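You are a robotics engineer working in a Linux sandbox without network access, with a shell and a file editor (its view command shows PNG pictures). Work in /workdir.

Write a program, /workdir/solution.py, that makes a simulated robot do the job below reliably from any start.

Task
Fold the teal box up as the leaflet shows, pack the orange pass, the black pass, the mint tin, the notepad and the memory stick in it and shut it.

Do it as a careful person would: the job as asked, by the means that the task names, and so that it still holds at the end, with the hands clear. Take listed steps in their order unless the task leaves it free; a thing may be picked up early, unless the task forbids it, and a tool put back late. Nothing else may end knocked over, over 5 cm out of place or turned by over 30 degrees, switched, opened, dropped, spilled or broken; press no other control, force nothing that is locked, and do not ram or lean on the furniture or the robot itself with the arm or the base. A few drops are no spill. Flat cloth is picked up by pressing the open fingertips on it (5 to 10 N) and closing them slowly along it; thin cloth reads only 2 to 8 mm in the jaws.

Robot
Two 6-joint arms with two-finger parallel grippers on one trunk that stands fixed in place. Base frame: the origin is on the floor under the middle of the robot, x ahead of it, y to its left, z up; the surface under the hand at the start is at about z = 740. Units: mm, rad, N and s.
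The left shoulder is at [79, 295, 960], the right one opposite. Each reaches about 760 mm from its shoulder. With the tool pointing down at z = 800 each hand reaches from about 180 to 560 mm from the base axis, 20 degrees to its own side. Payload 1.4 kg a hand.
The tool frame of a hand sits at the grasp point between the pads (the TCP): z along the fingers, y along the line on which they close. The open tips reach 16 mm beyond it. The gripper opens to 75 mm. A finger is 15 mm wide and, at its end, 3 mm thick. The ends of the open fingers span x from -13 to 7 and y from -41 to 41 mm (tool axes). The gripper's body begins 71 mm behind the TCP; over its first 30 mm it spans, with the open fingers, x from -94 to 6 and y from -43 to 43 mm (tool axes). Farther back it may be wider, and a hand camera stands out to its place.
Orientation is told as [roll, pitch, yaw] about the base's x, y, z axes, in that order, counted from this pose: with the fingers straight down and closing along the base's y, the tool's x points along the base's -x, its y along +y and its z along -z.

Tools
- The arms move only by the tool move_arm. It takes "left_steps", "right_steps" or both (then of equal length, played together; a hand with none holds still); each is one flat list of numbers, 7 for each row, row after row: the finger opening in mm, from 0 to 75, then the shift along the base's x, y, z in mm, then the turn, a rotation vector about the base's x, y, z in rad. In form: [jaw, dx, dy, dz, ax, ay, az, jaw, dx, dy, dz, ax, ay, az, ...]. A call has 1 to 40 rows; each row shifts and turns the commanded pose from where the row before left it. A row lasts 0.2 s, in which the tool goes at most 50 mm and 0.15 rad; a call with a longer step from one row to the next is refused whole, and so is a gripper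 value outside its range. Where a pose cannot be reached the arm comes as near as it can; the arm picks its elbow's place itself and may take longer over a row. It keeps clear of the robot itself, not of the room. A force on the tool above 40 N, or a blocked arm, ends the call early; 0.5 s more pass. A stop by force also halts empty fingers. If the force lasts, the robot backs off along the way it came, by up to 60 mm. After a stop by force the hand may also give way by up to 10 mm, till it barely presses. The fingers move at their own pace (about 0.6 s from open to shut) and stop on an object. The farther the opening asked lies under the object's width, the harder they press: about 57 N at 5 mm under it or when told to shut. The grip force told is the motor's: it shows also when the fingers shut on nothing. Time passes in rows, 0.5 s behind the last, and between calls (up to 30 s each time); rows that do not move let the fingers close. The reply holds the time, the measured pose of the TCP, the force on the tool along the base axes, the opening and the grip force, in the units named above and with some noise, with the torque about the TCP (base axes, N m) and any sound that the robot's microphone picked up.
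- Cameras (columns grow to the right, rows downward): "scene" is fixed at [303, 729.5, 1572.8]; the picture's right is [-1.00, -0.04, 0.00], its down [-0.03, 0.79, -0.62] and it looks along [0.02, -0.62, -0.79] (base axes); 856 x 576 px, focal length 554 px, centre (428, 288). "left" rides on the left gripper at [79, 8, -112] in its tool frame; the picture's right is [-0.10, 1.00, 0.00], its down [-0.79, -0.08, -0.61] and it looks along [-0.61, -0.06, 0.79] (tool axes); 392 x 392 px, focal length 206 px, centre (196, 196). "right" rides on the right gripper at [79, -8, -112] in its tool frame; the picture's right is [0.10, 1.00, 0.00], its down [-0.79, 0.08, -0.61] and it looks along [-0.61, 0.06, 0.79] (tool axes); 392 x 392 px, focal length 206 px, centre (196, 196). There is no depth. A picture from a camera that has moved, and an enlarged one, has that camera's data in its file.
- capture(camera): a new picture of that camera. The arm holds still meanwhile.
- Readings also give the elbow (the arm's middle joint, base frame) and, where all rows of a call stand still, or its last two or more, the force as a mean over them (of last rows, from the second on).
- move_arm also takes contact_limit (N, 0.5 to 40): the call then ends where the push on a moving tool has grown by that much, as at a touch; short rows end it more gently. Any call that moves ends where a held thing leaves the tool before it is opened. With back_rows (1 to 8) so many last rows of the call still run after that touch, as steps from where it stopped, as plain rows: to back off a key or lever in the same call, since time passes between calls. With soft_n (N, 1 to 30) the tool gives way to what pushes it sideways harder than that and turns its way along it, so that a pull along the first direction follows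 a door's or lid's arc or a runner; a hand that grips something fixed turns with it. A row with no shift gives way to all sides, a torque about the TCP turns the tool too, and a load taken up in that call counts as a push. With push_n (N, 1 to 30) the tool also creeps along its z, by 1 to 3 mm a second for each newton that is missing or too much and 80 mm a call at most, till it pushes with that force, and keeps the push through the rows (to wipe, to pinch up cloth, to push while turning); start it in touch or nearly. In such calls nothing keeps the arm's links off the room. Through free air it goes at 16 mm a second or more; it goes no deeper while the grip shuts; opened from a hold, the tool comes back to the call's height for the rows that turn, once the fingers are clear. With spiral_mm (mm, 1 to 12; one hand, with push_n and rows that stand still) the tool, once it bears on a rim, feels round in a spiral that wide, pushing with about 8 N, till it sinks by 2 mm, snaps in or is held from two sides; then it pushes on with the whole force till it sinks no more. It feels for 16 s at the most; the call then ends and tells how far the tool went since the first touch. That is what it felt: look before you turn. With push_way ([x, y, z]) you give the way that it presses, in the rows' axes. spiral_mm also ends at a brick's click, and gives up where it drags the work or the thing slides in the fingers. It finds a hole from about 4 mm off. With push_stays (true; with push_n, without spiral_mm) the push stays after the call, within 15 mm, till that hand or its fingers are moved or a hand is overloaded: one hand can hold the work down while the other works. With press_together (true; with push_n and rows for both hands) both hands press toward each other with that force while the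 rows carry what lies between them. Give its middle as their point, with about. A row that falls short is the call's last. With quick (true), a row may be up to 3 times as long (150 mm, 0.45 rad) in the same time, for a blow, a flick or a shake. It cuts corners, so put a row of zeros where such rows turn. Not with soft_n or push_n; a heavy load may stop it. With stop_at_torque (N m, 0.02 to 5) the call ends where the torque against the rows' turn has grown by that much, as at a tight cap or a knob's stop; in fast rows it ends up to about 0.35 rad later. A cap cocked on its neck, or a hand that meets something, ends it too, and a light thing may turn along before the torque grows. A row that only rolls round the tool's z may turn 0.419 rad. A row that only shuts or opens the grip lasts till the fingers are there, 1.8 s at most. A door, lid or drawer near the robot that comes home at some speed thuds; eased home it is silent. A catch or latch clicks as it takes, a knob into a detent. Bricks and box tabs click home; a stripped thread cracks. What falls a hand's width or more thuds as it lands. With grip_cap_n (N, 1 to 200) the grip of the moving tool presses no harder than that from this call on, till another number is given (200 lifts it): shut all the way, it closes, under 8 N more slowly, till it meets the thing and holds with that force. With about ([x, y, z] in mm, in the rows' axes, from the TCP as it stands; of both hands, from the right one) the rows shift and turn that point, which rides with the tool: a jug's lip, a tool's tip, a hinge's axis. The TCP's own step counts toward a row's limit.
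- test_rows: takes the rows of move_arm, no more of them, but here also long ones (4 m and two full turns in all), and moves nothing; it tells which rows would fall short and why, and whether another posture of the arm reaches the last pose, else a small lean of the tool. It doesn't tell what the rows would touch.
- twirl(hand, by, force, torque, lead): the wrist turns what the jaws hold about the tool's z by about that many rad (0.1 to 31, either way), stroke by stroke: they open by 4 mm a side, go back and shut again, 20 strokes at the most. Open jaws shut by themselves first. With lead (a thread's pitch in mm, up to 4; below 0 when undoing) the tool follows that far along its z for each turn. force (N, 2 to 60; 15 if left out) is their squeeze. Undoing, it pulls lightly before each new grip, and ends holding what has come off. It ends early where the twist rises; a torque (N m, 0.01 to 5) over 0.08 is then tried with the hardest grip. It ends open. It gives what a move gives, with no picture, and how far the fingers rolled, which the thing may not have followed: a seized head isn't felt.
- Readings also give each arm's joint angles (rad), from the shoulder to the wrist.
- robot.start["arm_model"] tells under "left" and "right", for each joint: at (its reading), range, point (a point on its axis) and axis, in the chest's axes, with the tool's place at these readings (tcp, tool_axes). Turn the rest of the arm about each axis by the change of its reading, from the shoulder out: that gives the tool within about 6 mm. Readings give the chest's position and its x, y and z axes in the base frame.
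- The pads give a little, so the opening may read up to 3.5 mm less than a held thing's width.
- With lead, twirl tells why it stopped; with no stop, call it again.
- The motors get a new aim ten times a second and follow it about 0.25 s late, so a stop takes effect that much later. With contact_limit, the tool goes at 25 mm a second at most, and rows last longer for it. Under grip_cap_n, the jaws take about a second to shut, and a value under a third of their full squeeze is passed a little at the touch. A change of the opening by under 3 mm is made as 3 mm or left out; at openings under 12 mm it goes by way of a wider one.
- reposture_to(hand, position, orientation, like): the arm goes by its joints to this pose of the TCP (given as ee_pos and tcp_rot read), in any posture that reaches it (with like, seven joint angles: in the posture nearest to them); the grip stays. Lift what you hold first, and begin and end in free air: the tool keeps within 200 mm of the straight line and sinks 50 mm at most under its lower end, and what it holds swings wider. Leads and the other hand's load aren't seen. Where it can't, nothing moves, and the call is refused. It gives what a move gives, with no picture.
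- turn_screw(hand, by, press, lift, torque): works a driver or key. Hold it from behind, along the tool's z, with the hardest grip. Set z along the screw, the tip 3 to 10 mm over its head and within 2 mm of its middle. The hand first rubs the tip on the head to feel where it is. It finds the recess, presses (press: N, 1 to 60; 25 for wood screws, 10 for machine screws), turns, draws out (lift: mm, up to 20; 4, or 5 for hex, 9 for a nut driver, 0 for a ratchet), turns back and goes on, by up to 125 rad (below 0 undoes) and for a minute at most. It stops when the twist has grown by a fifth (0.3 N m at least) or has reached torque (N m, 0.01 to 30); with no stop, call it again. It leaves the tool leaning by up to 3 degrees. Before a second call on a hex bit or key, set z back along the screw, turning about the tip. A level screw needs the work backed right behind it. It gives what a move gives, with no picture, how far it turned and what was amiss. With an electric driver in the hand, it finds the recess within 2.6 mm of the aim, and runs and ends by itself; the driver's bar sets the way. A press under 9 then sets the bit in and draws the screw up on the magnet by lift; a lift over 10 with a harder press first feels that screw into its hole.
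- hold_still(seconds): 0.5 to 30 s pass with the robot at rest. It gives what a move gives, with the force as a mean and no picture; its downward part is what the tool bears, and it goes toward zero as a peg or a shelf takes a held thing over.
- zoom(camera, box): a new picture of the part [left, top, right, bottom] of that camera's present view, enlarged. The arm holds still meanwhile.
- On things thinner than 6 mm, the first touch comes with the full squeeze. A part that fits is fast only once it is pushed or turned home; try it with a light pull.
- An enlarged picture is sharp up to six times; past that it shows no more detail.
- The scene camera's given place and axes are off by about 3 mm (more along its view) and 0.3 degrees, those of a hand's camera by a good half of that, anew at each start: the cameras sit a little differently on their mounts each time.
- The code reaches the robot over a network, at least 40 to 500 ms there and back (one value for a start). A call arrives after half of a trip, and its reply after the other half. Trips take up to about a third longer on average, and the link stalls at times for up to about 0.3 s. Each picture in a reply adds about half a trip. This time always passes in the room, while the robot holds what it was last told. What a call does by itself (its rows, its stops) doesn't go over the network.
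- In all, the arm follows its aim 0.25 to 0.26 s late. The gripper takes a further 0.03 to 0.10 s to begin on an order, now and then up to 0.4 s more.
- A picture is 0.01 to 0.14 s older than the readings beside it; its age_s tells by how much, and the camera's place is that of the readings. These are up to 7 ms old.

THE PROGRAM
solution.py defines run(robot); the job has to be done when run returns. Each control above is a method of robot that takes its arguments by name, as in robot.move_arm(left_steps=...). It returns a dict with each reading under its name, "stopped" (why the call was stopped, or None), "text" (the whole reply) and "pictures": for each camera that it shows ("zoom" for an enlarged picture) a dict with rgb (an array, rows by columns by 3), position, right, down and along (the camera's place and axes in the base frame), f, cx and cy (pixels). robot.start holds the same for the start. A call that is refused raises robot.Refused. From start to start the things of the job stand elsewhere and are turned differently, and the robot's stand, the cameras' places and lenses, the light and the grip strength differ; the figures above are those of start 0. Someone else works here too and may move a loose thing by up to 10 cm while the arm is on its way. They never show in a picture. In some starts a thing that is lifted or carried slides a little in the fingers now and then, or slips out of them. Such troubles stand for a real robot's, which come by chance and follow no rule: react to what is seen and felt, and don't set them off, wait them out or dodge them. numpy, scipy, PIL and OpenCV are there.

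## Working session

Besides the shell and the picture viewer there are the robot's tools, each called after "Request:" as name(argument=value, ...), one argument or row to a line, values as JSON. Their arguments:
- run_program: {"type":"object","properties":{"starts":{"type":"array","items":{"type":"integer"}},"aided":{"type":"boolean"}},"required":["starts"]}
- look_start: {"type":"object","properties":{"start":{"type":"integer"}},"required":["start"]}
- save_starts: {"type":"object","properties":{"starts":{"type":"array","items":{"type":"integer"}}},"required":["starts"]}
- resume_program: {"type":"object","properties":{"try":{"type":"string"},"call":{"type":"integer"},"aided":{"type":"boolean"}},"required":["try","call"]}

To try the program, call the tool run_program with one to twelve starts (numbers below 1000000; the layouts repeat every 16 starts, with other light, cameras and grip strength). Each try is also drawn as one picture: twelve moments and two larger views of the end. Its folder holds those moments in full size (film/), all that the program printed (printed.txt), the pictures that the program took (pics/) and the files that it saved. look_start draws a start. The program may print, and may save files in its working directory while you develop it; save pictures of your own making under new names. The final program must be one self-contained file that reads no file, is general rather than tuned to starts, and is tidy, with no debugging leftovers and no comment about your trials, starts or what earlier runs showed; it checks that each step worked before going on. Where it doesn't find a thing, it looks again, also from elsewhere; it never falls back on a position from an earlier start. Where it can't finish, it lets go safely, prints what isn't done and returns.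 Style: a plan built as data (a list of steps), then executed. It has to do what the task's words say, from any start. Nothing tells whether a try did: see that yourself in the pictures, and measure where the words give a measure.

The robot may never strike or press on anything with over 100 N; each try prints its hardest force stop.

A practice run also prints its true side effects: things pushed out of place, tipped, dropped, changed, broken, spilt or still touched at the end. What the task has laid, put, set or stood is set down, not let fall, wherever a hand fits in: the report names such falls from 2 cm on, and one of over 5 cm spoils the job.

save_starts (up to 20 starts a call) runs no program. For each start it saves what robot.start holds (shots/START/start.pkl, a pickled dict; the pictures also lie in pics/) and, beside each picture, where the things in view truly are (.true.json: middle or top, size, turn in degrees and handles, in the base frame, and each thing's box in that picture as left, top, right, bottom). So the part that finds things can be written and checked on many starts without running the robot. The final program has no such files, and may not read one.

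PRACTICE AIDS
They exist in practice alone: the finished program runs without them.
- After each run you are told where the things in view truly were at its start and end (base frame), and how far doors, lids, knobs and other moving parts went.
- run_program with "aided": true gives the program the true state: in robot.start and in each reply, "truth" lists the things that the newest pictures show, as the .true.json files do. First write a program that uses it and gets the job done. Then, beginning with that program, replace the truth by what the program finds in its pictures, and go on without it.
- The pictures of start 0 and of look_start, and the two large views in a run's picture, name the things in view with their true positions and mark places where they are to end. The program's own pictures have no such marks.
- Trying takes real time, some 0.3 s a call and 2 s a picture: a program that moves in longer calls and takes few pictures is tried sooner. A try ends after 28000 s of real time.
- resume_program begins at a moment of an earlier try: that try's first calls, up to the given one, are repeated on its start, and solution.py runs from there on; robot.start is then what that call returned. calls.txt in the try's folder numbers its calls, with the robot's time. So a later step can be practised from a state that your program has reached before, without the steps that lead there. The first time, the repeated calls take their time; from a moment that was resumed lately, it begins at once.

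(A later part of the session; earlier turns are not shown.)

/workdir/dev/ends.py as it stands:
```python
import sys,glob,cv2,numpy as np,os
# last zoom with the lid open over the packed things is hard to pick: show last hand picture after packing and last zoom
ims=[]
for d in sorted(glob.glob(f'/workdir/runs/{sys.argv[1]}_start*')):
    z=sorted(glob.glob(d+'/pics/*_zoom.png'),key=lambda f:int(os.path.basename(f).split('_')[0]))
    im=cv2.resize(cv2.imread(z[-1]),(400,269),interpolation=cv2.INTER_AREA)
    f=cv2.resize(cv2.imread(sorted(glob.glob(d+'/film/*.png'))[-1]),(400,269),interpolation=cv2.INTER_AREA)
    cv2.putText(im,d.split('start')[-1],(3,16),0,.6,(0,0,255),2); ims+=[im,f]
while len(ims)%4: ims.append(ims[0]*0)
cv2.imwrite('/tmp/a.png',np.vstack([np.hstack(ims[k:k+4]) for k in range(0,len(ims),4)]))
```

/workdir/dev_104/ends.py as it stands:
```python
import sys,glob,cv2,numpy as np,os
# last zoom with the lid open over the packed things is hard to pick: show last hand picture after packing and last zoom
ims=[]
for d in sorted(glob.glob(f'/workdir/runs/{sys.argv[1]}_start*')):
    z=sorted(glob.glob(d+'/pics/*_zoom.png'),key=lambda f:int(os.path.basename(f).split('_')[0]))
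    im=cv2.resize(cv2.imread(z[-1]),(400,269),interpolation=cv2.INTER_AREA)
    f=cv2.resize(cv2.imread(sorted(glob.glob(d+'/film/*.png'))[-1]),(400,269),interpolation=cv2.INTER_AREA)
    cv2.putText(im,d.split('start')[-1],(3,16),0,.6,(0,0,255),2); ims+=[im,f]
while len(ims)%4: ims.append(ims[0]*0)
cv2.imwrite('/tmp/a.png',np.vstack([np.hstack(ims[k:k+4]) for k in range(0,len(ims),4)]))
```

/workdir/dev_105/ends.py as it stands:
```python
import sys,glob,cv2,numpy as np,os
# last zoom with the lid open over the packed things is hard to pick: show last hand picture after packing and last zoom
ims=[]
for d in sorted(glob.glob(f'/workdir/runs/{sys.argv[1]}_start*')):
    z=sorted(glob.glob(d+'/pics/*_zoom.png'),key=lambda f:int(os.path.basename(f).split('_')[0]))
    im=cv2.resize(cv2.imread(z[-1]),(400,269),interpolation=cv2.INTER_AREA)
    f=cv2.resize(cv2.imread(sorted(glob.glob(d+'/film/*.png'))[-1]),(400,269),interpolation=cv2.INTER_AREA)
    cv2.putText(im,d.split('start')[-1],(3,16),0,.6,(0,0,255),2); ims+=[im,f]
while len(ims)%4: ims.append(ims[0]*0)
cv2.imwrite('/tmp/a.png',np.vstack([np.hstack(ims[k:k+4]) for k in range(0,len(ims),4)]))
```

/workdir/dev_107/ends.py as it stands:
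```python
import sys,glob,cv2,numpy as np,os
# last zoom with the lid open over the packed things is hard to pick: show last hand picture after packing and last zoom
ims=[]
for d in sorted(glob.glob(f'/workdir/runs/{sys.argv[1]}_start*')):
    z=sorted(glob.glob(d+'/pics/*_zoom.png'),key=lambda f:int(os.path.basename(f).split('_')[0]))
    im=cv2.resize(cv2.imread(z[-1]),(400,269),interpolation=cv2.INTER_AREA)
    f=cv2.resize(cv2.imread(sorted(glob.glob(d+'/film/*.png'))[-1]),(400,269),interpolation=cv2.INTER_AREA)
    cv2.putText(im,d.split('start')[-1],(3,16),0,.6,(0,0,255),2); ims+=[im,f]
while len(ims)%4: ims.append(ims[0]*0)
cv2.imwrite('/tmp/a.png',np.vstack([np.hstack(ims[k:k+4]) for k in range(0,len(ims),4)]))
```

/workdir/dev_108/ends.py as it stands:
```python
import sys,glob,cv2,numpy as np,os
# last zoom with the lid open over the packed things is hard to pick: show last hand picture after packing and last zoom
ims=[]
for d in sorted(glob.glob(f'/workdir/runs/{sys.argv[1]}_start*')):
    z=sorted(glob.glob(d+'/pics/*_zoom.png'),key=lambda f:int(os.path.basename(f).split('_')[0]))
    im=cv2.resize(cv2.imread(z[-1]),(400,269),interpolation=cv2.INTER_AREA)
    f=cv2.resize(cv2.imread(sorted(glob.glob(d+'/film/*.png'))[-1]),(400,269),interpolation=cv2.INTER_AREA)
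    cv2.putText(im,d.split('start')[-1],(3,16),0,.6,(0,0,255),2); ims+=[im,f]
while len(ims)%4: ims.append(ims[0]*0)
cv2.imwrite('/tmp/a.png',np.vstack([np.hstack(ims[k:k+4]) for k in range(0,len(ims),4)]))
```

Request:
run_program(
  starts=[224,225,226,227,228,229,230,231,232,233,234,235],
)

```text
start 224: the program ran to its end; ended at 1478 s after 718 calls; force stops 0; side effects: none; picture: runs/109_start224/film.png
truly, at the start (base frame, mm): teal box middle [365.0, -128.0, 741.0], turned -2.0 degrees; orange pass middle [271.0, -389.0, 748.0], turned -129.0 degrees; teal box inside top [365.0, -126.0, 743.0], turned -2.0 degrees; black pass middle [449.0, -418.0, 748.0], turned 164.0 degrees; mint tin middle [298.0, 353.0, 749.0], turned -4.0 degrees; notepad middle [403.0, 476.0, 749.0], turned -64.0 degrees; memory stick middle [384.0, 349.0, 749.0], turned 103.0 degrees; teal box left lid wing middle [252.0, 112.0, 741.0], turned to 0.0 degrees (shut 90.0, open 0.0); teal box left side middle [232.0, -122.0, 741.0], turned to 0.0 degrees (shut 90.0, open 0.0); teal box lid middle [374.0, 104.0, 741.0], turned to 0.0 degrees (shut 90.0, open 0.0); teal box lid flap middle [379.0, 212.0, 741.0], turned to 0.0 degrees (shut 90.0, open 0.0); teal box back wall middle [370.0, -9.0, 741.0], turned to -0.0 degrees (shut 90.0, open 0.0); teal box left back ear middle [237.0, -5.0, 741.0], turned to 0.0 degrees (shut 90.0, open 0.0); teal box front wall middle [360.0, -246.0, 741.0], turned to -0.0 degrees (shut 90.0, open 0.0); teal box left front ear middle [227.0, -239.0, 741.0], turned to -0.0 degrees (shut 90.0, open 0.0); teal box wall top middle [358.0, -276.0, 741.0], turned to -0.0 degrees (shut 90.0, open 0.0)
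truly, at the end (base frame, mm): green lanyard head middle [300.0, -789.0, 795.0], turned -90.0 degrees; teal box wall top middle [362.0, -149.0, 794.0], turned to 91.3 degrees (shut 90.0, open 0.0); teal box front wall middle [362.0, -153.0, 768.0], turned to 89.5 degrees (shut 90.0, open 0.0); teal box inner wall middle [362.0, -145.0, 768.0], turned to 87.9 degrees (shut 90.0, open 0.0); teal box lid flap middle [362.0, -141.0, 767.0], turned to 86.3 degrees (shut 90.0, open 0.0); pass sleeve middle [200.0, -861.0, 784.0], turned -90.0 degrees
truly, parts that move: teal box left lid wing turns from 90 (shut) to 0 (open) degrees: 0 at the start, 0 to 158.7 on the way, 90.9 at the end; teal box left side turns from 90 (shut) to 0 (open) degrees: 0 at the start, 0 to 159.9 on the way, 90.3 at the end; teal box lid turns from 90 (shut) to 0 (open) degrees: 0 at the start, -1.8 to 93.6 on the way, 93.5 at the end; teal box lid flap turns from 90 (shut) to 0 (open) degrees: 0 at the start, 0 to 135.1 on the way, 86.3 at the end; teal box back wall turns from 90 (shut) to 0 (open) degrees: -0 at the start, -0.1 to 88.1 on the way, 88.1 at the end; teal box left back ear turns from 90 (shut) to 0 (open) degrees: 0 at the start, -75.2 to 153.8 on the way, 91.2 at the end; teal box front wall turns from 90 (shut) to 0 (open) degrees: -0 at the start, -0.1 to 90.6 on the way, 89.5 at the end; teal box left front ear turns from 90 (shut) to 0 (open) degrees: -0 at the start, -74.2 to 140.3 on the way, 89.6 at the end

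start 225: the program ran to its end; ended at 1361 s after 712 calls; force stops 0; side effects: none; picture: runs/109_start225/film.png
truly, at the start (base frame, mm): teal box middle [402.0, -4.0, 741.0], turned -7.0 degrees; orange pass middle [357.0, -342.0, 748.0], turned 148.0 degrees; teal box inside top [402.0, -2.0, 743.0], turned -7.0 degrees; black pass middle [553.0, -266.0, 748.0], turned 24.0 degrees; mint tin middle [296.0, 429.0, 749.0], turned -62.0 degrees; notepad middle [418.0, 425.0, 749.0], turned 90.0 degrees; memory stick middle [639.0, 374.0, 749.0], turned -112.0 degrees; teal box left lid wing middle [310.0, 245.0, 741.0], turned to 0.0 degrees (shut 90.0, open 0.0); teal box left front ear middle [255.0, -103.0, 741.0], turned to -0.0 degrees (shut 90.0, open 0.0); teal box lid middle [432.0, 225.0, 741.0], turned to 0.0 degrees (shut 90.0, open 0.0); teal box left side middle [270.0, 13.0, 741.0], turned to 0.0 degrees (shut 90.0, open 0.0); teal box lid flap middle [446.0, 333.0, 741.0], turned to 0.0 degrees (shut 90.0, open 0.0); teal box front wall middle [387.0, -121.0, 741.0], turned to -0.0 degrees (shut 90.0, open 0.0); teal box wall top middle [383.0, -151.0, 741.0], turned to -0.0 degrees (shut 90.0, open 0.0); teal box left back ear middle [285.0, 130.0, 741.0], turned to 0.0 degrees (shut 90.0, open 0.0); teal box inner wall middle [379.0, -180.0, 741.0], turned to -0.0 degrees (shut 90.0, open 0.0)
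truly, at the end (base frame, mm): teal box middle [399.0, -68.0, 741.0], turned 2.0 degrees; green lanyard head middle [300.0, -689.0, 795.0], turned -90.0 degrees; long lanyard rest middle [291.0, -765.0, 765.0], turned -90.0 degrees; teal box wall top middle [401.0, -156.0, 794.0], turned to 91.0 degrees (shut 90.0, open 0.0); teal box front wall middle [401.0, -160.0, 768.0], turned to 89.5 degrees (shut 90.0, open 0.0); teal box inner wall middle [401.0, -152.0, 768.0], turned to 88.2 degrees (shut 90.0, open 0.0); teal box lid flap middle [401.0, -148.0, 769.0], turned to 87.4 degrees (shut 90.0, open 0.0)
truly, parts that move: teal box left lid wing turns from 90 (shut) to 0 (open) degrees: 0 at the start, 0 to 159.8 on the way, 90.6 at the end; teal box left front ear turns from 90 (shut) to 0 (open) degrees: -0 at the start, -73.4 to 141.7 on the way, 89.6 at the end; teal box lid turns from 90 (shut) to 0 (open) degrees: 0 at the start, -1.7 to 92.8 on the way, 92.6 at the end; teal box left side turns from 90 (shut) to 0 (open) degrees: 0 at the start, 0 to 160.2 on the way, 90.5 at the end; teal box lid flap turns from 90 (shut) to 0 (open) degrees: 0 at the start, 0 to 136.6 on the way, 87.4 at the end; teal box front wall turns from 90 (shut) to 0 (open) degrees: -0 at the start, -0.1 to 90.5 on the way, 89.5 at the end; teal box wall top turns from 90 (shut) to 0 (open) degrees: -0 at the start, -0 to 104.6 on the way, 91 at the end; teal box left back ear turns from 90 (shut) to 0 (open) degrees: 0 at the start, -76 to 158.1 on the way, 93.9 at the end

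start 226: the program ran to its end; ended at 1360 s after 702 calls; force stops 0; side effects: none; picture: runs/109_start226/film.png
truly, at the start (base frame, mm): teal box middle [419.0, -103.0, 741.0], turned -3.0 degrees; orange pass middle [321.0, -409.0, 748.0], turned 29.0 degrees; teal box inside top [419.0, -102.0, 743.0], turned -3.0 degrees; black pass middle [567.0, -400.0, 748.0], turned 39.0 degrees; mint tin middle [531.0, 318.0, 749.0], turned 171.0 degrees; notepad middle [352.0, 313.0, 749.0], turned 52.0 degrees; memory stick middle [613.0, 414.0, 749.0], turned 155.0 degrees; teal box left lid wing middle [308.0, 137.0, 741.0], turned to 0.0 degrees (shut 90.0, open 0.0); teal box front wall middle [413.0, -222.0, 741.0], turned to -0.0 degrees (shut 90.0, open 0.0); teal box left front ear middle [280.0, -214.0, 741.0], turned to -0.0 degrees (shut 90.0, open 0.0); teal box left back ear middle [292.0, 21.0, 741.0], turned to 0.0 degrees (shut 90.0, open 0.0); teal box wall top middle [411.0, -251.0, 741.0], turned to -0.0 degrees (shut 90.0, open 0.0); teal box left side middle [286.0, -97.0, 741.0], turned to 0.0 degrees (shut 90.0, open 0.0); teal box inner wall middle [410.0, -281.0, 741.0], turned to -0.0 degrees (shut 90.0, open 0.0); teal box lid middle [431.0, 128.0, 741.0], turned to 0.0 degrees (shut 90.0, open 0.0); teal box back wall middle [425.0, 15.0, 741.0], turned to -0.0 degrees (shut 90.0, open 0.0)
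truly, at the end (base frame, mm): teal box middle [386.0, -67.0, 741.0], turned 0.0 degrees; green lanyard head middle [350.0, -789.0, 795.0], turned -90.0 degrees; teal box wall top middle [385.0, -155.0, 795.0], turned to 89.9 degrees (shut 90.0, open 0.0); teal box front wall middle [385.0, -159.0, 768.0], turned to 89.5 degrees (shut 90.0, open 0.0); teal box inner wall middle [385.0, -152.0, 768.0], turned to 89.4 degrees (shut 90.0, open 0.0); teal box lid flap middle [385.0, -147.0, 769.0], turned to 86.5 degrees (shut 90.0, open 0.0)
truly, parts that move: teal box left lid wing turns from 90 (shut) to 0 (open) degrees: 0 at the start, 0 to 154.5 on the way, 90.7 at the end; teal box front wall turns from 90 (shut) to 0 (open) degrees: -0 at the start, -0.1 to 90.6 on the way, 89.5 at the end; teal box left front ear turns from 90 (shut) to 0 (open) degrees: -0 at the start, -78 to 144.1 on the way, 89.6 at the end; teal box left back ear turns from 90 (shut) to 0 (open) degrees: 0 at the start, -77.9 to 157.1 on the way, 93.3 at the end; teal box wall top turns from 90 (shut) to 0 (open) degrees: -0 at the start, -0 to 103.1 on the way, 89.9 at the end; teal box left side turns from 90 (shut) to 0 (open) degrees: 0 at the start, 0 to 160.8 on the way, 90.4 at the end; teal box inner wall turns from 90 (shut) to 0 (open) degrees: -0 at the start, -2.9 to 109.8 on the way, 89.4 at the end; teal box lid turns from 90 (shut) to 0 (open) degrees: 0 at the start, -1.6 to 93.3 on the way, 93.3 at the end

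start 227: the program ran to its end; ended at 1797 s after 732 calls; force stops 0; side effects: none; picture: runs/109_start227/film.png
truly, at the start (base frame, mm): teal box middle [374.0, -178.0, 741.0], turned 15.0 degrees; orange pass middle [288.0, -488.0, 748.0], turned 118.0 degrees; teal box inside top [374.0, -176.0, 743.0], turned 15.0 degrees; black pass middle [593.0, -508.0, 748.0], turned 126.0 degrees; mint tin middle [272.0, 257.0, 749.0], turned 60.0 degrees; notepad middle [374.0, 344.0, 749.0], turned 155.0 degrees; memory stick middle [613.0, 230.0, 749.0], turned 9.0 degrees; teal box left side middle [245.0, -211.0, 741.0], turned to 0.0 degrees (shut 90.0, open 0.0); teal box front wall middle [404.0, -292.0, 741.0], turned to -0.0 degrees (shut 90.0, open 0.0); teal box left front ear middle [275.0, -325.0, 741.0], turned to -0.0 degrees (shut 90.0, open 0.0); teal box wall top middle [412.0, -321.0, 741.0], turned to -0.0 degrees (shut 90.0, open 0.0); teal box back wall middle [344.0, -63.0, 741.0], turned to -0.0 degrees (shut 90.0, open 0.0); teal box inner wall middle [419.0, -349.0, 741.0], turned to -0.0 degrees (shut 90.0, open 0.0); teal box left back ear middle [216.0, -98.0, 741.0], turned to 0.0 degrees (shut 90.0, open 0.0); teal box right side middle [503.0, -144.0, 741.0], turned to 0.0 degrees (shut 90.0, open 0.0); teal box right front ear middle [533.0, -257.0, 741.0], turned to -0.0 degrees (shut 90.0, open 0.0)
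truly, at the end (base frame, mm): teal box wall top middle [388.0, -150.0, 794.0], turned to 90.5 degrees (shut 90.0, open 0.0); teal box front wall middle [387.0, -153.0, 768.0], turned to 89.5 degrees (shut 90.0, open 0.0); green lanyard head middle [300.0, -839.0, 795.0], turned -90.0 degrees; teal box inner wall middle [388.0, -146.0, 768.0], turned to 88.7 degrees (shut 90.0, open 0.0); teal box lid flap middle [389.0, -142.0, 767.0], turned to 86.0 degrees (shut 90.0, open 0.0)
truly, parts that move: teal box left side turns from 90 (shut) to 0 (open) degrees: 0 at the start, 0 to 160.2 on the way, 90.4 at the end; teal box front wall turns from 90 (shut) to 0 (open) degrees: -0 at the start, -0.1 to 90.5 on the way, 89.5 at the end; teal box left front ear turns from 90 (shut) to 0 (open) degrees: -0 at the start, -76.1 to 139.8 on the way, 89.6 at the end; teal box wall top turns from 90 (shut) to 0 (open) degrees: -0 at the start, -0 to 109.2 on the way, 90.5 at the end; teal box back wall turns from 90 (shut) to 0 (open) degrees: -0 at the start, -0.1 to 88.1 on the way, 88.1 at the end; teal box inner wall turns from 90 (shut) to 0 (open) degrees: -0 at the start, -2.9 to 110.6 on the way, 88.7 at the end; teal box left back ear turns from 90 (shut) to 0 (open) degrees: 0 at the start, -76.1 to 157.7 on the way, 93.1 at the end; teal box right side turns from 90 (shut) to 0 (open) degrees: 0 at the start, 0 to 159.9 on the way, 90.4 at the end

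start 228: the program ran to its end; ended at 1757 s after 837 calls; force stops 0; side effects: none; picture: runs/109_start228/film.png
truly, at the start (base frame, mm): teal box middle [522.0, -85.0, 741.0], turned 32.0 degrees; orange pass middle [418.0, -334.0, 748.0], turned 51.0 degrees; teal box inside top [521.0, -84.0, 743.0], turned 32.0 degrees; black pass middle [631.0, -383.0, 748.0], turned 0.0 degrees; mint tin middle [536.0, 287.0, 749.0], turned -44.0 degrees; notepad middle [651.0, 494.0, 749.0], turned -43.0 degrees; memory stick middle [446.0, 491.0, 749.0], turned 15.0 degrees; teal box left back ear middle [347.0, -55.0, 741.0], turned to 0.0 degrees (shut 90.0, open 0.0); teal box left side middle [408.0, -155.0, 741.0], turned to 0.0 degrees (shut 90.0, open 0.0); teal box left lid wing middle [294.0, 51.0, 741.0], turned to 0.0 degrees (shut 90.0, open 0.0); teal box left front ear middle [470.0, -255.0, 741.0], turned to -0.0 degrees (shut 90.0, open 0.0); teal box back wall middle [460.0, 16.0, 741.0], turned to -0.0 degrees (shut 90.0, open 0.0); teal box lid middle [401.0, 112.0, 741.0], turned to -0.0 degrees (shut 90.0, open 0.0); teal box front wall middle [584.0, -186.0, 741.0], turned to -0.0 degrees (shut 90.0, open 0.0); teal box wall top middle [599.0, -211.0, 741.0], turned to -0.0 degrees (shut 90.0, open 0.0); teal box inner wall middle [615.0, -236.0, 741.0], turned to -0.0 degrees (shut 90.0, open 0.0)
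truly, at the end (base frame, mm): teal box middle [423.0, -3.0, 741.0], turned 2.0 degrees; green lanyard head middle [450.0, -739.0, 795.0], turned -90.0 degrees; pass sleeve middle [350.0, -811.0, 784.0], turned -90.0 degrees; teal box left front ear middle [349.0, -94.0, 768.0], turned to 89.6 degrees (shut 90.0, open 0.0)
truly, parts that move: teal box left back ear turns from 90 (shut) to 0 (open) degrees: 0 at the start, -77.8 to 153.7 on the way, 90.5 at the end; teal box left side turns from 90 (shut) to 0 (open) degrees: 0 at the start, 0 to 160.7 on the way, 90.6 at the end; teal box left lid wing turns from 90 (shut) to 0 (open) degrees: 0 at the start, 0 to 151.8 on the way, 90.3 at the end; teal box left front ear turns from 90 (shut) to 0 (open) degrees: -0 at the start, -77.9 to 141 on the way, 89.6 at the end; teal box back wall turns from 90 (shut) to 0 (open) degrees: -0 at the start, -0.1 to 89.1 on the way, 87.7 at the end; teal box lid turns from 90 (shut) to 0 (open) degrees: -0 at the start, -1.7 to 93.1 on the way, 92.9 at the end; teal box front wall turns from 90 (shut) to 0 (open) degrees: -0 at the start, -0.1 to 90.6 on the way, 89.5 at the end; teal box wall top turns from 90 (shut) to 0 (open) degrees: -0 at the start, -0 to 108.9 on the way, 90.5 at the end

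start 229: the program ran to its end; ended at 1391 s after 724 calls; force stops 0; side effects: none; picture: runs/109_start229/film.png
truly, at the start (base frame, mm): teal box middle [357.0, -60.0, 741.0], turned 4.0 degrees; orange pass middle [246.0, -398.0, 748.0], turned 159.0 degrees; teal box inside top [357.0, -59.0, 743.0], turned 4.0 degrees; black pass middle [498.0, -349.0, 748.0], turned 16.0 degrees; mint tin middle [267.0, 475.0, 749.0], turned -72.0 degrees; notepad middle [470.0, 320.0, 749.0], turned 128.0 degrees; memory stick middle [345.0, 509.0, 749.0], turned 81.0 degrees; teal box lid flap middle [336.0, 279.0, 741.0], turned to 0.0 degrees (shut 90.0, open 0.0); teal box lid middle [343.0, 170.0, 741.0], turned to 0.0 degrees (shut 90.0, open 0.0); teal box left lid wing middle [220.0, 166.0, 741.0], turned to 0.0 degrees (shut 90.0, open 0.0); teal box left side middle [224.0, -69.0, 741.0], turned to 0.0 degrees (shut 90.0, open 0.0); teal box right lid wing middle [465.0, 182.0, 741.0], turned to 0.0 degrees (shut 90.0, open 0.0); teal box left front ear middle [232.0, -186.0, 741.0], turned to -0.0 degrees (shut 90.0, open 0.0); teal box left back ear middle [217.0, 48.0, 741.0], turned to 0.0 degrees (shut 90.0, open 0.0); teal box back wall middle [350.0, 58.0, 741.0], turned to -0.0 degrees (shut 90.0, open 0.0); teal box front wall middle [365.0, -178.0, 741.0], turned to -0.0 degrees (shut 90.0, open 0.0)
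truly, at the end (base frame, mm): green lanyard head middle [250.0, -739.0, 795.0], turned -90.0 degrees; teal box wall top middle [398.0, -161.0, 795.0], turned to 90.4 degrees (shut 90.0, open 0.0); teal box front wall middle [398.0, -164.0, 768.0], turned to 89.5 degrees (shut 90.0, open 0.0); teal box inner wall middle [398.0, -157.0, 768.0], turned to 88.8 degrees (shut 90.0, open 0.0); teal box lid flap middle [397.0, -152.0, 766.0], turned to 85.5 degrees (shut 90.0, open 0.0); long lanyard rest middle [241.0, -815.0, 765.0], turned -90.0 degrees
truly, parts that move: teal box lid flap turns from 90 (shut) to 0 (open) degrees: 0 at the start, 0 to 133.2 on the way, 85.5 at the end; teal box lid turns from 90 (shut) to 0 (open) degrees: 0 at the start, -1.9 to 94.3 on the way, 94.3 at the end; teal box left lid wing turns from 90 (shut) to 0 (open) degrees: 0 at the start, 0 to 157.2 on the way, 90.3 at the end; teal box left side turns from 90 (shut) to 0 (open) degrees: 0 at the start, 0 to 159.8 on the way, 90.4 at the end; teal box right lid wing turns from 90 (shut) to 0 (open) degrees: 0 at the start, 0 to 159.2 on the way, 94.6 at the end; teal box left front ear turns from 90 (shut) to 0 (open) degrees: -0 at the start, -73.8 to 138.7 on the way, 89.6 at the end; teal box left back ear turns from 90 (shut) to 0 (open) degrees: 0 at the start, -74.8 to 152.7 on the way, 90.5 at the end; teal box back wall turns from 90 (shut) to 0 (open) degrees: -0 at the start, -0.1 to 87 on the way, 87 at the end

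start 230: the program ran to its end; ended at 1751 s after 853 calls; force stops 0; side effects: none; picture: runs/109_start230/film.png
truly, at the start (base frame, mm): teal box middle [509.0, 59.0, 741.0], turned 13.0 degrees; orange pass middle [446.0, -266.0, 748.0], turned 48.0 degrees; teal box inside top [508.0, 60.0, 743.0], turned 13.0 degrees; black pass middle [682.0, -235.0, 748.0], turned -95.0 degrees; mint tin middle [541.0, 587.0, 749.0], turned -12.0 degrees; notepad middle [449.0, 536.0, 749.0], turned -7.0 degrees; memory stick middle [704.0, 374.0, 749.0], turned 113.0 degrees; teal box left lid wing middle [336.0, 259.0, 741.0], turned to 0.0 degrees (shut 90.0, open 0.0); teal box left back ear middle [352.0, 143.0, 741.0], turned to 0.0 degrees (shut 90.0, open 0.0); teal box lid middle [456.0, 284.0, 741.0], turned to 0.0 degrees (shut 90.0, open 0.0); teal box back wall middle [482.0, 174.0, 741.0], turned to -0.0 degrees (shut 90.0, open 0.0); green lanyard head middle [450.0, -689.0, 795.0], turned -90.0 degrees; teal box lid flap middle [431.0, 389.0, 741.0], turned to 0.0 degrees (shut 90.0, open 0.0); teal box left side middle [379.0, 28.0, 741.0], turned to 0.0 degrees (shut 90.0, open 0.0); teal box right lid wing middle [575.0, 315.0, 741.0], turned to 0.0 degrees (shut 90.0, open 0.0); long lanyard rest middle [441.0, -765.0, 765.0], turned -90.0 degrees
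truly, at the end (base frame, mm): teal box middle [423.0, -5.0, 741.0], turned 1.0 degrees; teal box inside top [423.0, -4.0, 743.0], turned 1.0 degrees; green lanyard head middle [450.0, -689.0, 795.0], turned -90.0 degrees; pass sleeve middle [350.0, -761.0, 784.0], turned -90.0 degrees; long lanyard rest middle [441.0, -765.0, 765.0], turned -90.0 degrees; teal box left back ear middle [344.0, 80.0, 768.0], turned to 93.2 degrees (shut 90.0, open 0.0)
truly, parts that move: teal box left lid wing turns from 90 (shut) to 0 (open) degrees: 0 at the start, 0 to 157.2 on the way, 90.9 at the end; teal box left back ear turns from 90 (shut) to 0 (open) degrees: 0 at the start, -78.1 to 157.8 on the way, 93.2 at the end; teal box lid turns from 90 (shut) to 0 (open) degrees: 0 at the start, -1.7 to 93.6 on the way, 93.3 at the end; teal box back wall turns from 90 (shut) to 0 (open) degrees: -0 at the start, -0 to 88.6 on the way, 88.1 at the end; teal box lid flap turns from 90 (shut) to 0 (open) degrees: 0 at the start, 0 to 135 on the way, 86.6 at the end; teal box left side turns from 90 (shut) to 0 (open) degrees: 0 at the start, 0 to 160.8 on the way, 90.4 at the end; teal box right lid wing turns from 90 (shut) to 0 (open) degrees: 0 at the start, 0 to 153.4 on the way, 91.2 at the end; teal box left front ear turns from 90 (shut) to 0 (open) degrees: -0 at the start, -78.1 to 139 on the way, 89.6 at the end

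start 231: the program ran to its end; ended at 1827 s after 769 calls; force stops 0; side effects: none; picture: runs/109_start231/film.png
truly, at the start (base frame, mm): teal box middle [475.0, -81.0, 741.0], turned -1.0 degrees; orange pass middle [337.0, -441.0, 748.0], turned 43.0 degrees; teal box inside top [475.0, -80.0, 743.0], turned -1.0 degrees; black pass middle [495.0, -419.0, 748.0], turned 125.0 degrees; mint tin middle [306.0, 386.0, 749.0], turned -19.0 degrees; notepad middle [485.0, 536.0, 749.0], turned 55.0 degrees; memory stick middle [650.0, 455.0, 749.0], turned 15.0 degrees; teal box left front ear middle [340.0, -196.0, 741.0], turned to -0.0 degrees (shut 90.0, open 0.0); teal box inner wall middle [472.0, -259.0, 741.0], turned to -0.0 degrees (shut 90.0, open 0.0); green lanyard head middle [350.0, -739.0, 795.0], turned -90.0 degrees; teal box wall top middle [472.0, -229.0, 741.0], turned to -0.0 degrees (shut 90.0, open 0.0); teal box front wall middle [473.0, -200.0, 741.0], turned to -0.0 degrees (shut 90.0, open 0.0); teal box lid flap middle [482.0, 258.0, 741.0], turned to 0.0 degrees (shut 90.0, open 0.0); teal box left side middle [342.0, -79.0, 741.0], turned to 0.0 degrees (shut 90.0, open 0.0); long lanyard rest middle [341.0, -815.0, 765.0], turned -90.0 degrees; teal box left lid wing middle [357.0, 156.0, 741.0], turned to 0.0 degrees (shut 90.0, open 0.0)
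truly, at the end (base frame, mm): teal box middle [355.0, -63.0, 741.0], turned -11.0 degrees; green lanyard head middle [350.0, -739.0, 795.0], turned -90.0 degrees; teal box wall top middle [339.0, -150.0, 795.0], turned to 88.1 degrees (shut 90.0, open 0.0); teal box front wall middle [338.0, -153.0, 768.0], turned to 89.5 degrees (shut 90.0, open 0.0); teal box inner wall middle [340.0, -146.0, 769.0], turned to 91.1 degrees (shut 90.0, open 0.0); teal box lid flap middle [340.0, -142.0, 774.0], turned to 88.3 degrees (shut 90.0, open 0.0); long lanyard rest middle [341.0, -815.0, 765.0], turned -90.0 degrees
truly, parts that move: teal box left front ear turns from 90 (shut) to 0 (open) degrees: -0 at the start, -72.8 to 140.8 on the way, 89.6 at the end; teal box inner wall turns from 90 (shut) to 0 (open) degrees: -0 at the start, -0 to 110.7 on the way, 91.1 at the end; teal box wall top turns from 90 (shut) to 0 (open) degrees: -0 at the start, -0 to 97.9 on the way, 88.1 at the end; teal box front wall turns from 90 (shut) to 0 (open) degrees: -0 at the start, -0.1 to 90.6 on the way, 89.5 at the end; teal box lid flap turns from 90 (shut) to 0 (open) degrees: 0 at the start, 0 to 134.5 on the way, 88.3 at the end; teal box left side turns from 90 (shut) to 0 (open) degrees: 0 at the start, 0 to 160.1 on the way, 90.5 at the end; teal box left lid wing turns from 90 (shut) to 0 (open) degrees: 0 at the start, 0 to 157 on the way, 90.3 at the end; teal box back wall turns from 90 (shut) to 0 (open) degrees: -0 at the start, -0.1 to 90.5 on the way, 87.9 at the end

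start 232: the program ran to its end; ended at 1362 s after 664 calls; force stops 0; side effects: none; picture: runs/109_start232/film.png
truly, at the start (base frame, mm): teal box middle [386.0, -141.0, 741.0], turned -8.0 degrees; orange pass middle [384.0, -517.0, 748.0], turned -167.0 degrees; teal box inside top [386.0, -140.0, 743.0], turned -8.0 degrees; black pass middle [596.0, -453.0, 748.0], turned 81.0 degrees; mint tin middle [267.0, 304.0, 749.0], turned 138.0 degrees; notepad middle [480.0, 345.0, 749.0], turned -95.0 degrees; memory stick middle [617.0, 251.0, 749.0], turned -170.0 degrees; green lanyard head middle [300.0, -839.0, 795.0], turned -90.0 degrees; teal box inner wall middle [360.0, -317.0, 741.0], turned to -0.0 degrees (shut 90.0, open 0.0); teal box wall top middle [364.0, -288.0, 741.0], turned to -0.0 degrees (shut 90.0, open 0.0); teal box front wall middle [369.0, -258.0, 741.0], turned to -0.0 degrees (shut 90.0, open 0.0); teal box lid flap middle [434.0, 195.0, 741.0], turned to 0.0 degrees (shut 90.0, open 0.0); teal box left front ear middle [237.0, -239.0, 741.0], turned to -0.0 degrees (shut 90.0, open 0.0); long lanyard rest middle [291.0, -915.0, 765.0], turned -90.0 degrees; teal box right front ear middle [500.0, -277.0, 741.0], turned to -0.0 degrees (shut 90.0, open 0.0); teal box left lid wing middle [297.0, 108.0, 741.0], turned to 0.0 degrees (shut 90.0, open 0.0)
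truly, at the end (base frame, mm): teal box middle [361.0, -72.0, 741.0], turned -8.0 degrees; teal box wall top middle [348.0, -160.0, 794.0], turned to 91.0 degrees (shut 90.0, open 0.0); teal box front wall middle [348.0, -163.0, 768.0], turned to 89.5 degrees (shut 90.0, open 0.0); teal box inner wall middle [349.0, -156.0, 768.0], turned to 88.2 degrees (shut 90.0, open 0.0); teal box lid flap middle [350.0, -151.0, 768.0], turned to 86.1 degrees (shut 90.0, open 0.0); green lanyard head middle [300.0, -839.0, 795.0], turned -90.0 degrees
truly, parts that move: teal box inner wall turns from 90 (shut) to 0 (open) degrees: -0 at the start, -3.5 to 110.7 on the way, 88.2 at the end; teal box wall top turns from 90 (shut) to 0 (open) degrees: -0 at the start, -0 to 106.6 on the way, 91 at the end; teal box front wall turns from 90 (shut) to 0 (open) degrees: -0 at the start, -0.1 to 90.5 on the way, 89.5 at the end; teal box lid flap turns from 90 (shut) to 0 (open) degrees: 0 at the start, 0 to 132.5 on the way, 86.1 at the end; teal box left front ear turns from 90 (shut) to 0 (open) degrees: -0 at the start, -78.9 to 143.3 on the way, 89.6 at the end; teal box right front ear turns from 90 (shut) to 0 (open) degrees: -0 at the start, -76.8 to 136.7 on the way, 89.6 at the end; teal box left lid wing turns from 90 (shut) to 0 (open) degrees: 0 at the start, 0 to 157.5 on the way, 90.8 at the end; teal box left side turns from 90 (shut) to 0 (open) degrees: 0 at the start, 0 to 161.3 on the way, 90.6 at the end

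start 233: the program ran to its end; ended at 1798 s after 828 calls; force stops 0; side effects: none; picture: runs/109_start233/film.png
truly, at the start (base frame, mm): teal box middle [445.0, -4.0, 741.0], turned -12.0 degrees; orange pass middle [350.0, -358.0, 748.0], turned -114.0 degrees; teal box inside top [445.0, -2.0, 743.0], turned -12.0 degrees; black pass middle [497.0, -427.0, 748.0], turned 24.0 degrees; mint tin middle [320.0, 384.0, 749.0], turned 46.0 degrees; notepad middle [396.0, 506.0, 749.0], turned 95.0 degrees; memory stick middle [506.0, 429.0, 749.0], turned 133.0 degrees; teal box left lid wing middle [373.0, 251.0, 741.0], turned to 0.0 degrees (shut 90.0, open 0.0); teal box left back ear middle [338.0, 138.0, 741.0], turned to 0.0 degrees (shut 90.0, open 0.0); teal box lid middle [492.0, 222.0, 741.0], turned to 0.0 degrees (shut 90.0, open 0.0); teal box back wall middle [469.0, 112.0, 741.0], turned to -0.0 degrees (shut 90.0, open 0.0); teal box left side middle [314.0, 23.0, 741.0], turned to 0.0 degrees (shut 90.0, open 0.0); teal box lid flap middle [514.0, 328.0, 741.0], turned to 0.0 degrees (shut 90.0, open 0.0); green lanyard head middle [350.0, -739.0, 795.0], turned -90.0 degrees; teal box right lid wing middle [613.0, 200.0, 741.0], turned to 0.0 degrees (shut 90.0, open 0.0); teal box inner wall middle [408.0, -178.0, 741.0], turned to -0.0 degrees (shut 90.0, open 0.0)
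truly, at the end (base frame, mm): green lanyard head middle [350.0, -739.0, 795.0], turned -90.0 degrees; pass sleeve middle [250.0, -811.0, 784.0], turned -90.0 degrees; teal box wall top middle [310.0, -123.0, 795.0], turned to 90.0 degrees (shut 90.0, open 0.0); teal box front wall middle [308.0, -126.0, 768.0], turned to 89.5 degrees (shut 90.0, open 0.0); teal box inner wall middle [311.0, -119.0, 768.0], turned to 89.2 degrees (shut 90.0, open 0.0); teal box lid flap middle [313.0, -115.0, 774.0], turned to 88.2 degrees (shut 90.0, open 0.0); long lanyard rest middle [341.0, -815.0, 765.0], turned -90.0 degrees
truly, parts that move: teal box left lid wing turns from 90 (shut) to 0 (open) degrees: 0 at the start, 0 to 154.3 on the way, 90.8 at the end; teal box left back ear turns from 90 (shut) to 0 (open) degrees: 0 at the start, -77.8 to 156.8 on the way, 92.8 at the end; teal box lid turns from 90 (shut) to 0 (open) degrees: 0 at the start, -1.6 to 92.8 on the way, 91.5 at the end; teal box back wall turns from 90 (shut) to 0 (open) degrees: -0 at the start, -0.1 to 90.5 on the way, 87.9 at the end; teal box left side turns from 90 (shut) to 0 (open) degrees: 0 at the start, 0 to 160.7 on the way, 90.5 at the end; teal box lid flap turns from 90 (shut) to 0 (open) degrees: 0 at the start, 0 to 139.4 on the way, 88.2 at the end; teal box right lid wing turns from 90 (shut) to 0 (open) degrees: 0 at the start, 0 to 157.8 on the way, 88.7 at the end; teal box inner wall turns from 90 (shut) to 0 (open) degrees: -0 at the start, -1.1 to 110.7 on the way, 89.2 at the end

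start 234: the program ran to its end; ended at 1737 s after 747 calls; force stops 0; side effects: none; picture: runs/109_start234/film.png
truly, at the start (base frame, mm): teal box middle [425.0, 141.0, 741.0], turned 143.0 degrees; orange pass middle [414.0, -241.0, 748.0], turned -172.0 degrees; teal box inside top [424.0, 139.0, 743.0], turned 143.0 degrees; black pass middle [616.0, -221.0, 748.0], turned -101.0 degrees; mint tin middle [332.0, 510.0, 749.0], turned -69.0 degrees; notepad middle [540.0, 431.0, 749.0], turned -12.0 degrees; memory stick middle [427.0, 521.0, 749.0], turned 106.0 degrees; teal box lid middle [285.0, -43.0, 741.0], turned to -0.0 degrees (shut 90.0, open 0.0); teal box right lid wing middle [185.0, 29.0, 741.0], turned to 0.0 degrees (shut 90.0, open 0.0); teal box back wall middle [354.0, 47.0, 741.0], turned to -0.0 degrees (shut 90.0, open 0.0); teal box lid flap middle [219.0, -129.0, 741.0], turned to 0.0 degrees (shut 90.0, open 0.0); teal box left lid wing middle [381.0, -120.0, 741.0], turned to 0.0 degrees (shut 90.0, open 0.0); teal box right back ear middle [248.0, 128.0, 741.0], turned to 0.0 degrees (shut 90.0, open 0.0); teal box right front ear middle [391.0, 315.0, 741.0], turned to 0.0 degrees (shut 90.0, open 0.0); teal box left back ear middle [460.0, -33.0, 741.0], turned to 0.0 degrees (shut 90.0, open 0.0); teal box right side middle [319.0, 222.0, 741.0], turned to 0.0 degrees (shut 90.0, open 0.0)
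truly, at the end (base frame, mm): teal box middle [362.0, 81.0, 741.0], turned 179.0 degrees; green lanyard head middle [350.0, -689.0, 795.0], turned -90.0 degrees; pass sleeve middle [250.0, -761.0, 784.0], turned -90.0 degrees; teal box wall top middle [363.0, 169.0, 795.0], turned to 90.0 degrees (shut 90.0, open 0.0); teal box right front ear middle [287.0, 170.0, 768.0], turned to 89.6 degrees (shut 90.0, open 0.0); long lanyard rest middle [341.0, -765.0, 765.0], turned -90.0 degrees; teal box front wall middle [363.0, 173.0, 768.0], turned to 89.5 degrees (shut 90.0, open 0.0); teal box lid flap middle [363.0, 161.0, 773.0], turned to 87.7 degrees (shut 90.0, open 0.0); teal box right side middle [256.0, 82.0, 768.0], turned to 90.6 degrees (shut 90.0, open 0.0); teal box right lid wing middle [260.0, 79.0, 774.0], turned to 90.4 degrees (shut 90.0, open 0.0)
truly, parts that move: teal box lid turns from 90 (shut) to 0 (open) degrees: -0 at the start, -1.6 to 92.3 on the way, 92 at the end; teal box right lid wing turns from 90 (shut) to 0 (open) degrees: 0 at the start, 0 to 155.9 on the way, 90.4 at the end; teal box back wall turns from 90 (shut) to 0 (open) degrees: -0 at the start, -0.1 to 87.7 on the way, 87.7 at the end; teal box lid flap turns from 90 (shut) to 0 (open) degrees: 0 at the start, 0 to 134.7 on the way, 87.7 at the end; teal box left lid wing turns from 90 (shut) to 0 (open) degrees: 0 at the start, 0 to 159.9 on the way, 95.3 at the end; teal box right back ear turns from 90 (shut) to 0 (open) degrees: 0 at the start, -74.5 to 153.2 on the way, 90.8 at the end; teal box right front ear turns from 90 (shut) to 0 (open) degrees: 0 at the start, -74.6 to 139.3 on the way, 89.6 at the end; teal box left back ear turns from 90 (shut) to 0 (open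) degrees: 0 at the start, -75 to 167.2 on the way, 91.2 at the end

start 235: the program ran to its end; ended at 1537 s after 700 calls; force stops 0; side effects: none; picture: runs/109_start235/film.png
truly, at the start (base frame, mm): teal box middle [326.0, -21.0, 741.0], turned 3.0 degrees; orange pass middle [248.0, -390.0, 748.0], turned -22.0 degrees; teal box inside top [326.0, -19.0, 743.0], turned 3.0 degrees; black pass middle [375.0, -315.0, 748.0], turned -23.0 degrees; mint tin middle [506.0, 480.0, 749.0], turned 124.0 degrees; notepad middle [488.0, 349.0, 749.0], turned 118.0 degrees; memory stick middle [324.0, 481.0, 749.0], turned 124.0 degrees; teal box lid middle [316.0, 210.0, 741.0], turned to 0.0 degrees (shut 90.0, open 0.0); teal box left side middle [193.0, -26.0, 741.0], turned to 0.0 degrees (shut 90.0, open 0.0); teal box lid flap middle [311.0, 319.0, 741.0], turned to 0.0 degrees (shut 90.0, open 0.0); teal box front wall middle [331.0, -139.0, 741.0], turned to -0.0 degrees (shut 90.0, open 0.0); teal box left front ear middle [198.0, -144.0, 741.0], turned to -0.0 degrees (shut 90.0, open 0.0); teal box left lid wing middle [193.0, 209.0, 741.0], turned to 0.0 degrees (shut 90.0, open 0.0); teal box wall top middle [332.0, -169.0, 741.0], turned to -0.0 degrees (shut 90.0, open 0.0); teal box right lid wing middle [438.0, 219.0, 741.0], turned to 0.0 degrees (shut 90.0, open 0.0); teal box back wall middle [321.0, 98.0, 741.0], turned to -0.0 degrees (shut 90.0, open 0.0)
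truly, at the end (base frame, mm): green lanyard head middle [250.0, -689.0, 795.0], turned -90.0 degrees; long lanyard rest middle [241.0, -765.0, 765.0], turned -90.0 degrees; teal box wall top middle [357.0, -102.0, 795.0], turned to 90.4 degrees (shut 90.0, open 0.0); teal box front wall middle [356.0, -105.0, 768.0], turned to 89.5 degrees (shut 90.0, open 0.0); teal box left back ear middle [305.0, 83.0, 768.0], turned to 92.7 degrees (shut 90.0, open 0.0)
truly, parts that move: teal box lid turns from 90 (shut) to 0 (open) degrees: 0 at the start, -1.5 to 94.1 on the way, 94 at the end; teal box left side turns from 90 (shut) to 0 (open) degrees: 0 at the start, 0 to 152.5 on the way, 90 at the end; teal box lid flap turns from 90 (shut) to 0 (open) degrees: 0 at the start, 0 to 133.1 on the way, 85.9 at the end; teal box front wall turns from 90 (shut) to 0 (open) degrees: -0 at the start, -0.1 to 90.5 on the way, 89.5 at the end; teal box left front ear turns from 90 (shut) to 0 (open) degrees: -0 at the start, -41.6 to 140.2 on the way, 89.6 at the end; teal box left lid wing turns from 90 (shut) to 0 (open) degrees: 0 at the start, 0 to 153.8 on the way, 90.2 at the end; teal box wall top turns from 90 (shut) to 0 (open) degrees: -0 at the start, -0 to 104.6 on the way, 90.4 at the end; teal box right lid wing turns from 90 (shut) to 0 (open) degrees: 0 at the start, 0 to 155.5 on the way, 92.6 at the end
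```

```bash
cd /workdir/dev; python3 ends.py 109; for d in ../runs/109_start*; do echo $d $(cat $d/printed.txt | head -3); done
```

```text
../runs/109_start224
../runs/109_start225
../runs/109_start226
../runs/109_start227
../runs/109_start228
../runs/109_start229
../runs/109_start230
../runs/109_start231
../runs/109_start232
../runs/109_start233
../runs/109_start234
../runs/109_start235
```

View /tmp/a.png

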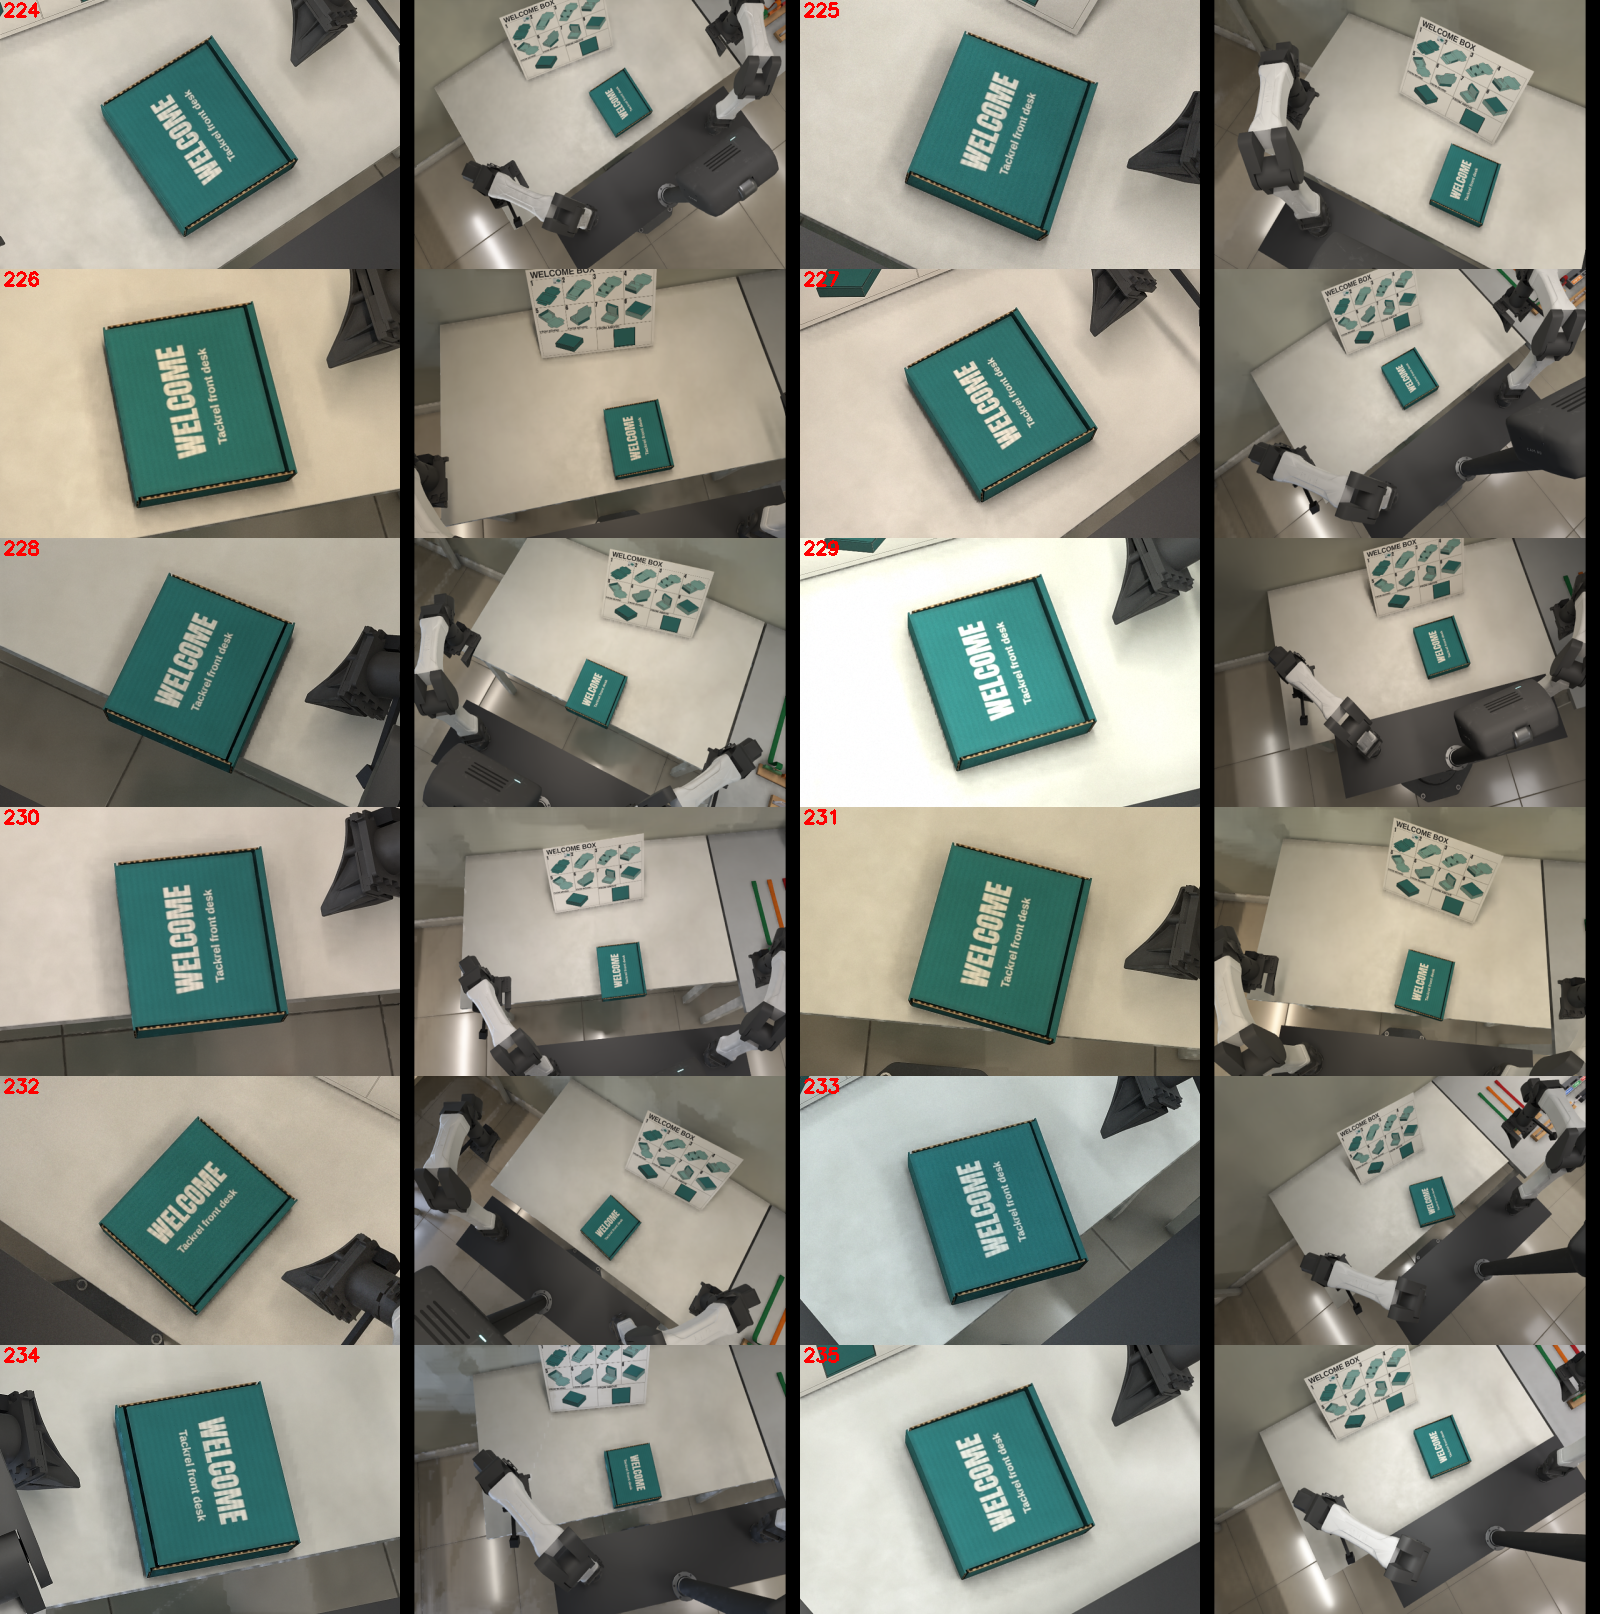

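```bash
cd /workdir/dev; cat ends.py; ls ../runs/109_start224/film; ls ../runs/109_start224/pics | tail -30; tail -45 ../runs/109_start224/calls.txt | cut -c1-110
```

```text
import sys,glob,cv2,numpy as np,os
# last zoom with the lid open over the packed things is hard to pick: show last hand picture after packing and last zoom
ims=[]
for d in sorted(glob.glob(f'/workdir/runs/{sys.argv[1]}_start*')):
    z=sorted(glob.glob(d+'/pics/*_zoom.png'),key=lambda f:int(os.path.basename(f).split('_')[0]))
    im=cv2.resize(cv2.imread(z[-1]),(400,269),interpolation=cv2.INTER_AREA)
    f=cv2.resize(cv2.imread(sorted(glob.glob(d+'/film/*.png'))[-1]),(400,269),interpolation=cv2.INTER_AREA)
    cv2.putText(im,d.split('start')[-1],(3,16),0,.6,(0,0,255),2); ims+=[im,f]
while len(ims)%4: ims.append(ims[0]*0)
cv2.imwrite('/tmp/a.png',np.vstack([np.hstack(ims[k:k+4]) for k in range(0,len(ims),4)]))
00_0s.png
01_50s.png
02_76s.png
03_131s.png
04_217s.png
05_345s.png
06_493s.png
07_678s.png
08_840s.png
09_1035s.png
10_1222s.png
11_1478s.png
741_right.json
741_right.png
742_right.json
742_right.png
743_zoom.json
743_zoom.png
745_right.json
745_right.png
748_left.json
748_left.png
749_right.json
749_right.png
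750_zoom.json
750_zoom.png
754_left.json
754_left.png
755_right.json
755_right.png
756_zoom.json
756_zoom.png
770_left.json
770_left.png
771_right.json
771_right.png
772_zoom.json
772_zoom.png
774_right.json
774_right.png
777_left.json
777_left.png
674 1393.6 s capture
675 1393.9 s capture
676 1394.1 s zoom
677 1396.2 s move_arm
678 1396.3 s capture
679 1396.5 s capture
680 1396.7 s zoom
681 1398.3 s move_arm
682 1398.5 s capture
683 1398.7 s capture
684 1398.9 s zoom
685 1400.3 s move_arm
686 1400.5 s capture
687 1403.1 s move_arm
688 1406.6 s move_arm
689 1406.7 s capture
690 1406.9 s capture
691 1407.1 s zoom
692 1410.2 s move_arm
693 1411.8 s move_arm
694 1420.2 s move_arm
695 1420.3 s capture
696 1420.5 s capture
697 1420.7 s zoom
698 1423.8 s move_arm
699 1425.5 s move_arm
700 1426.3 s move_arm
701 1427.9 s move_arm
702 1429.6 s move_arm
703 1431.0 s move_arm
704 1432.5 s move_arm
705 1435.2 s move_arm
706 1439.1 s move_arm
707 1451.7 s hold_still
708 1453.1 s move_arm
709 1460.9 s move_arm
710 1461.0 s capture
711 1461.2 s capture
712 1461.4 s zoom
713 1465.1 s move_arm
714 1465.2 s capture
715 1469.6 s move_arm
716 1472.6 s move_arm
717 1472.7 s capture
718 1478.0 s move_arm
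```

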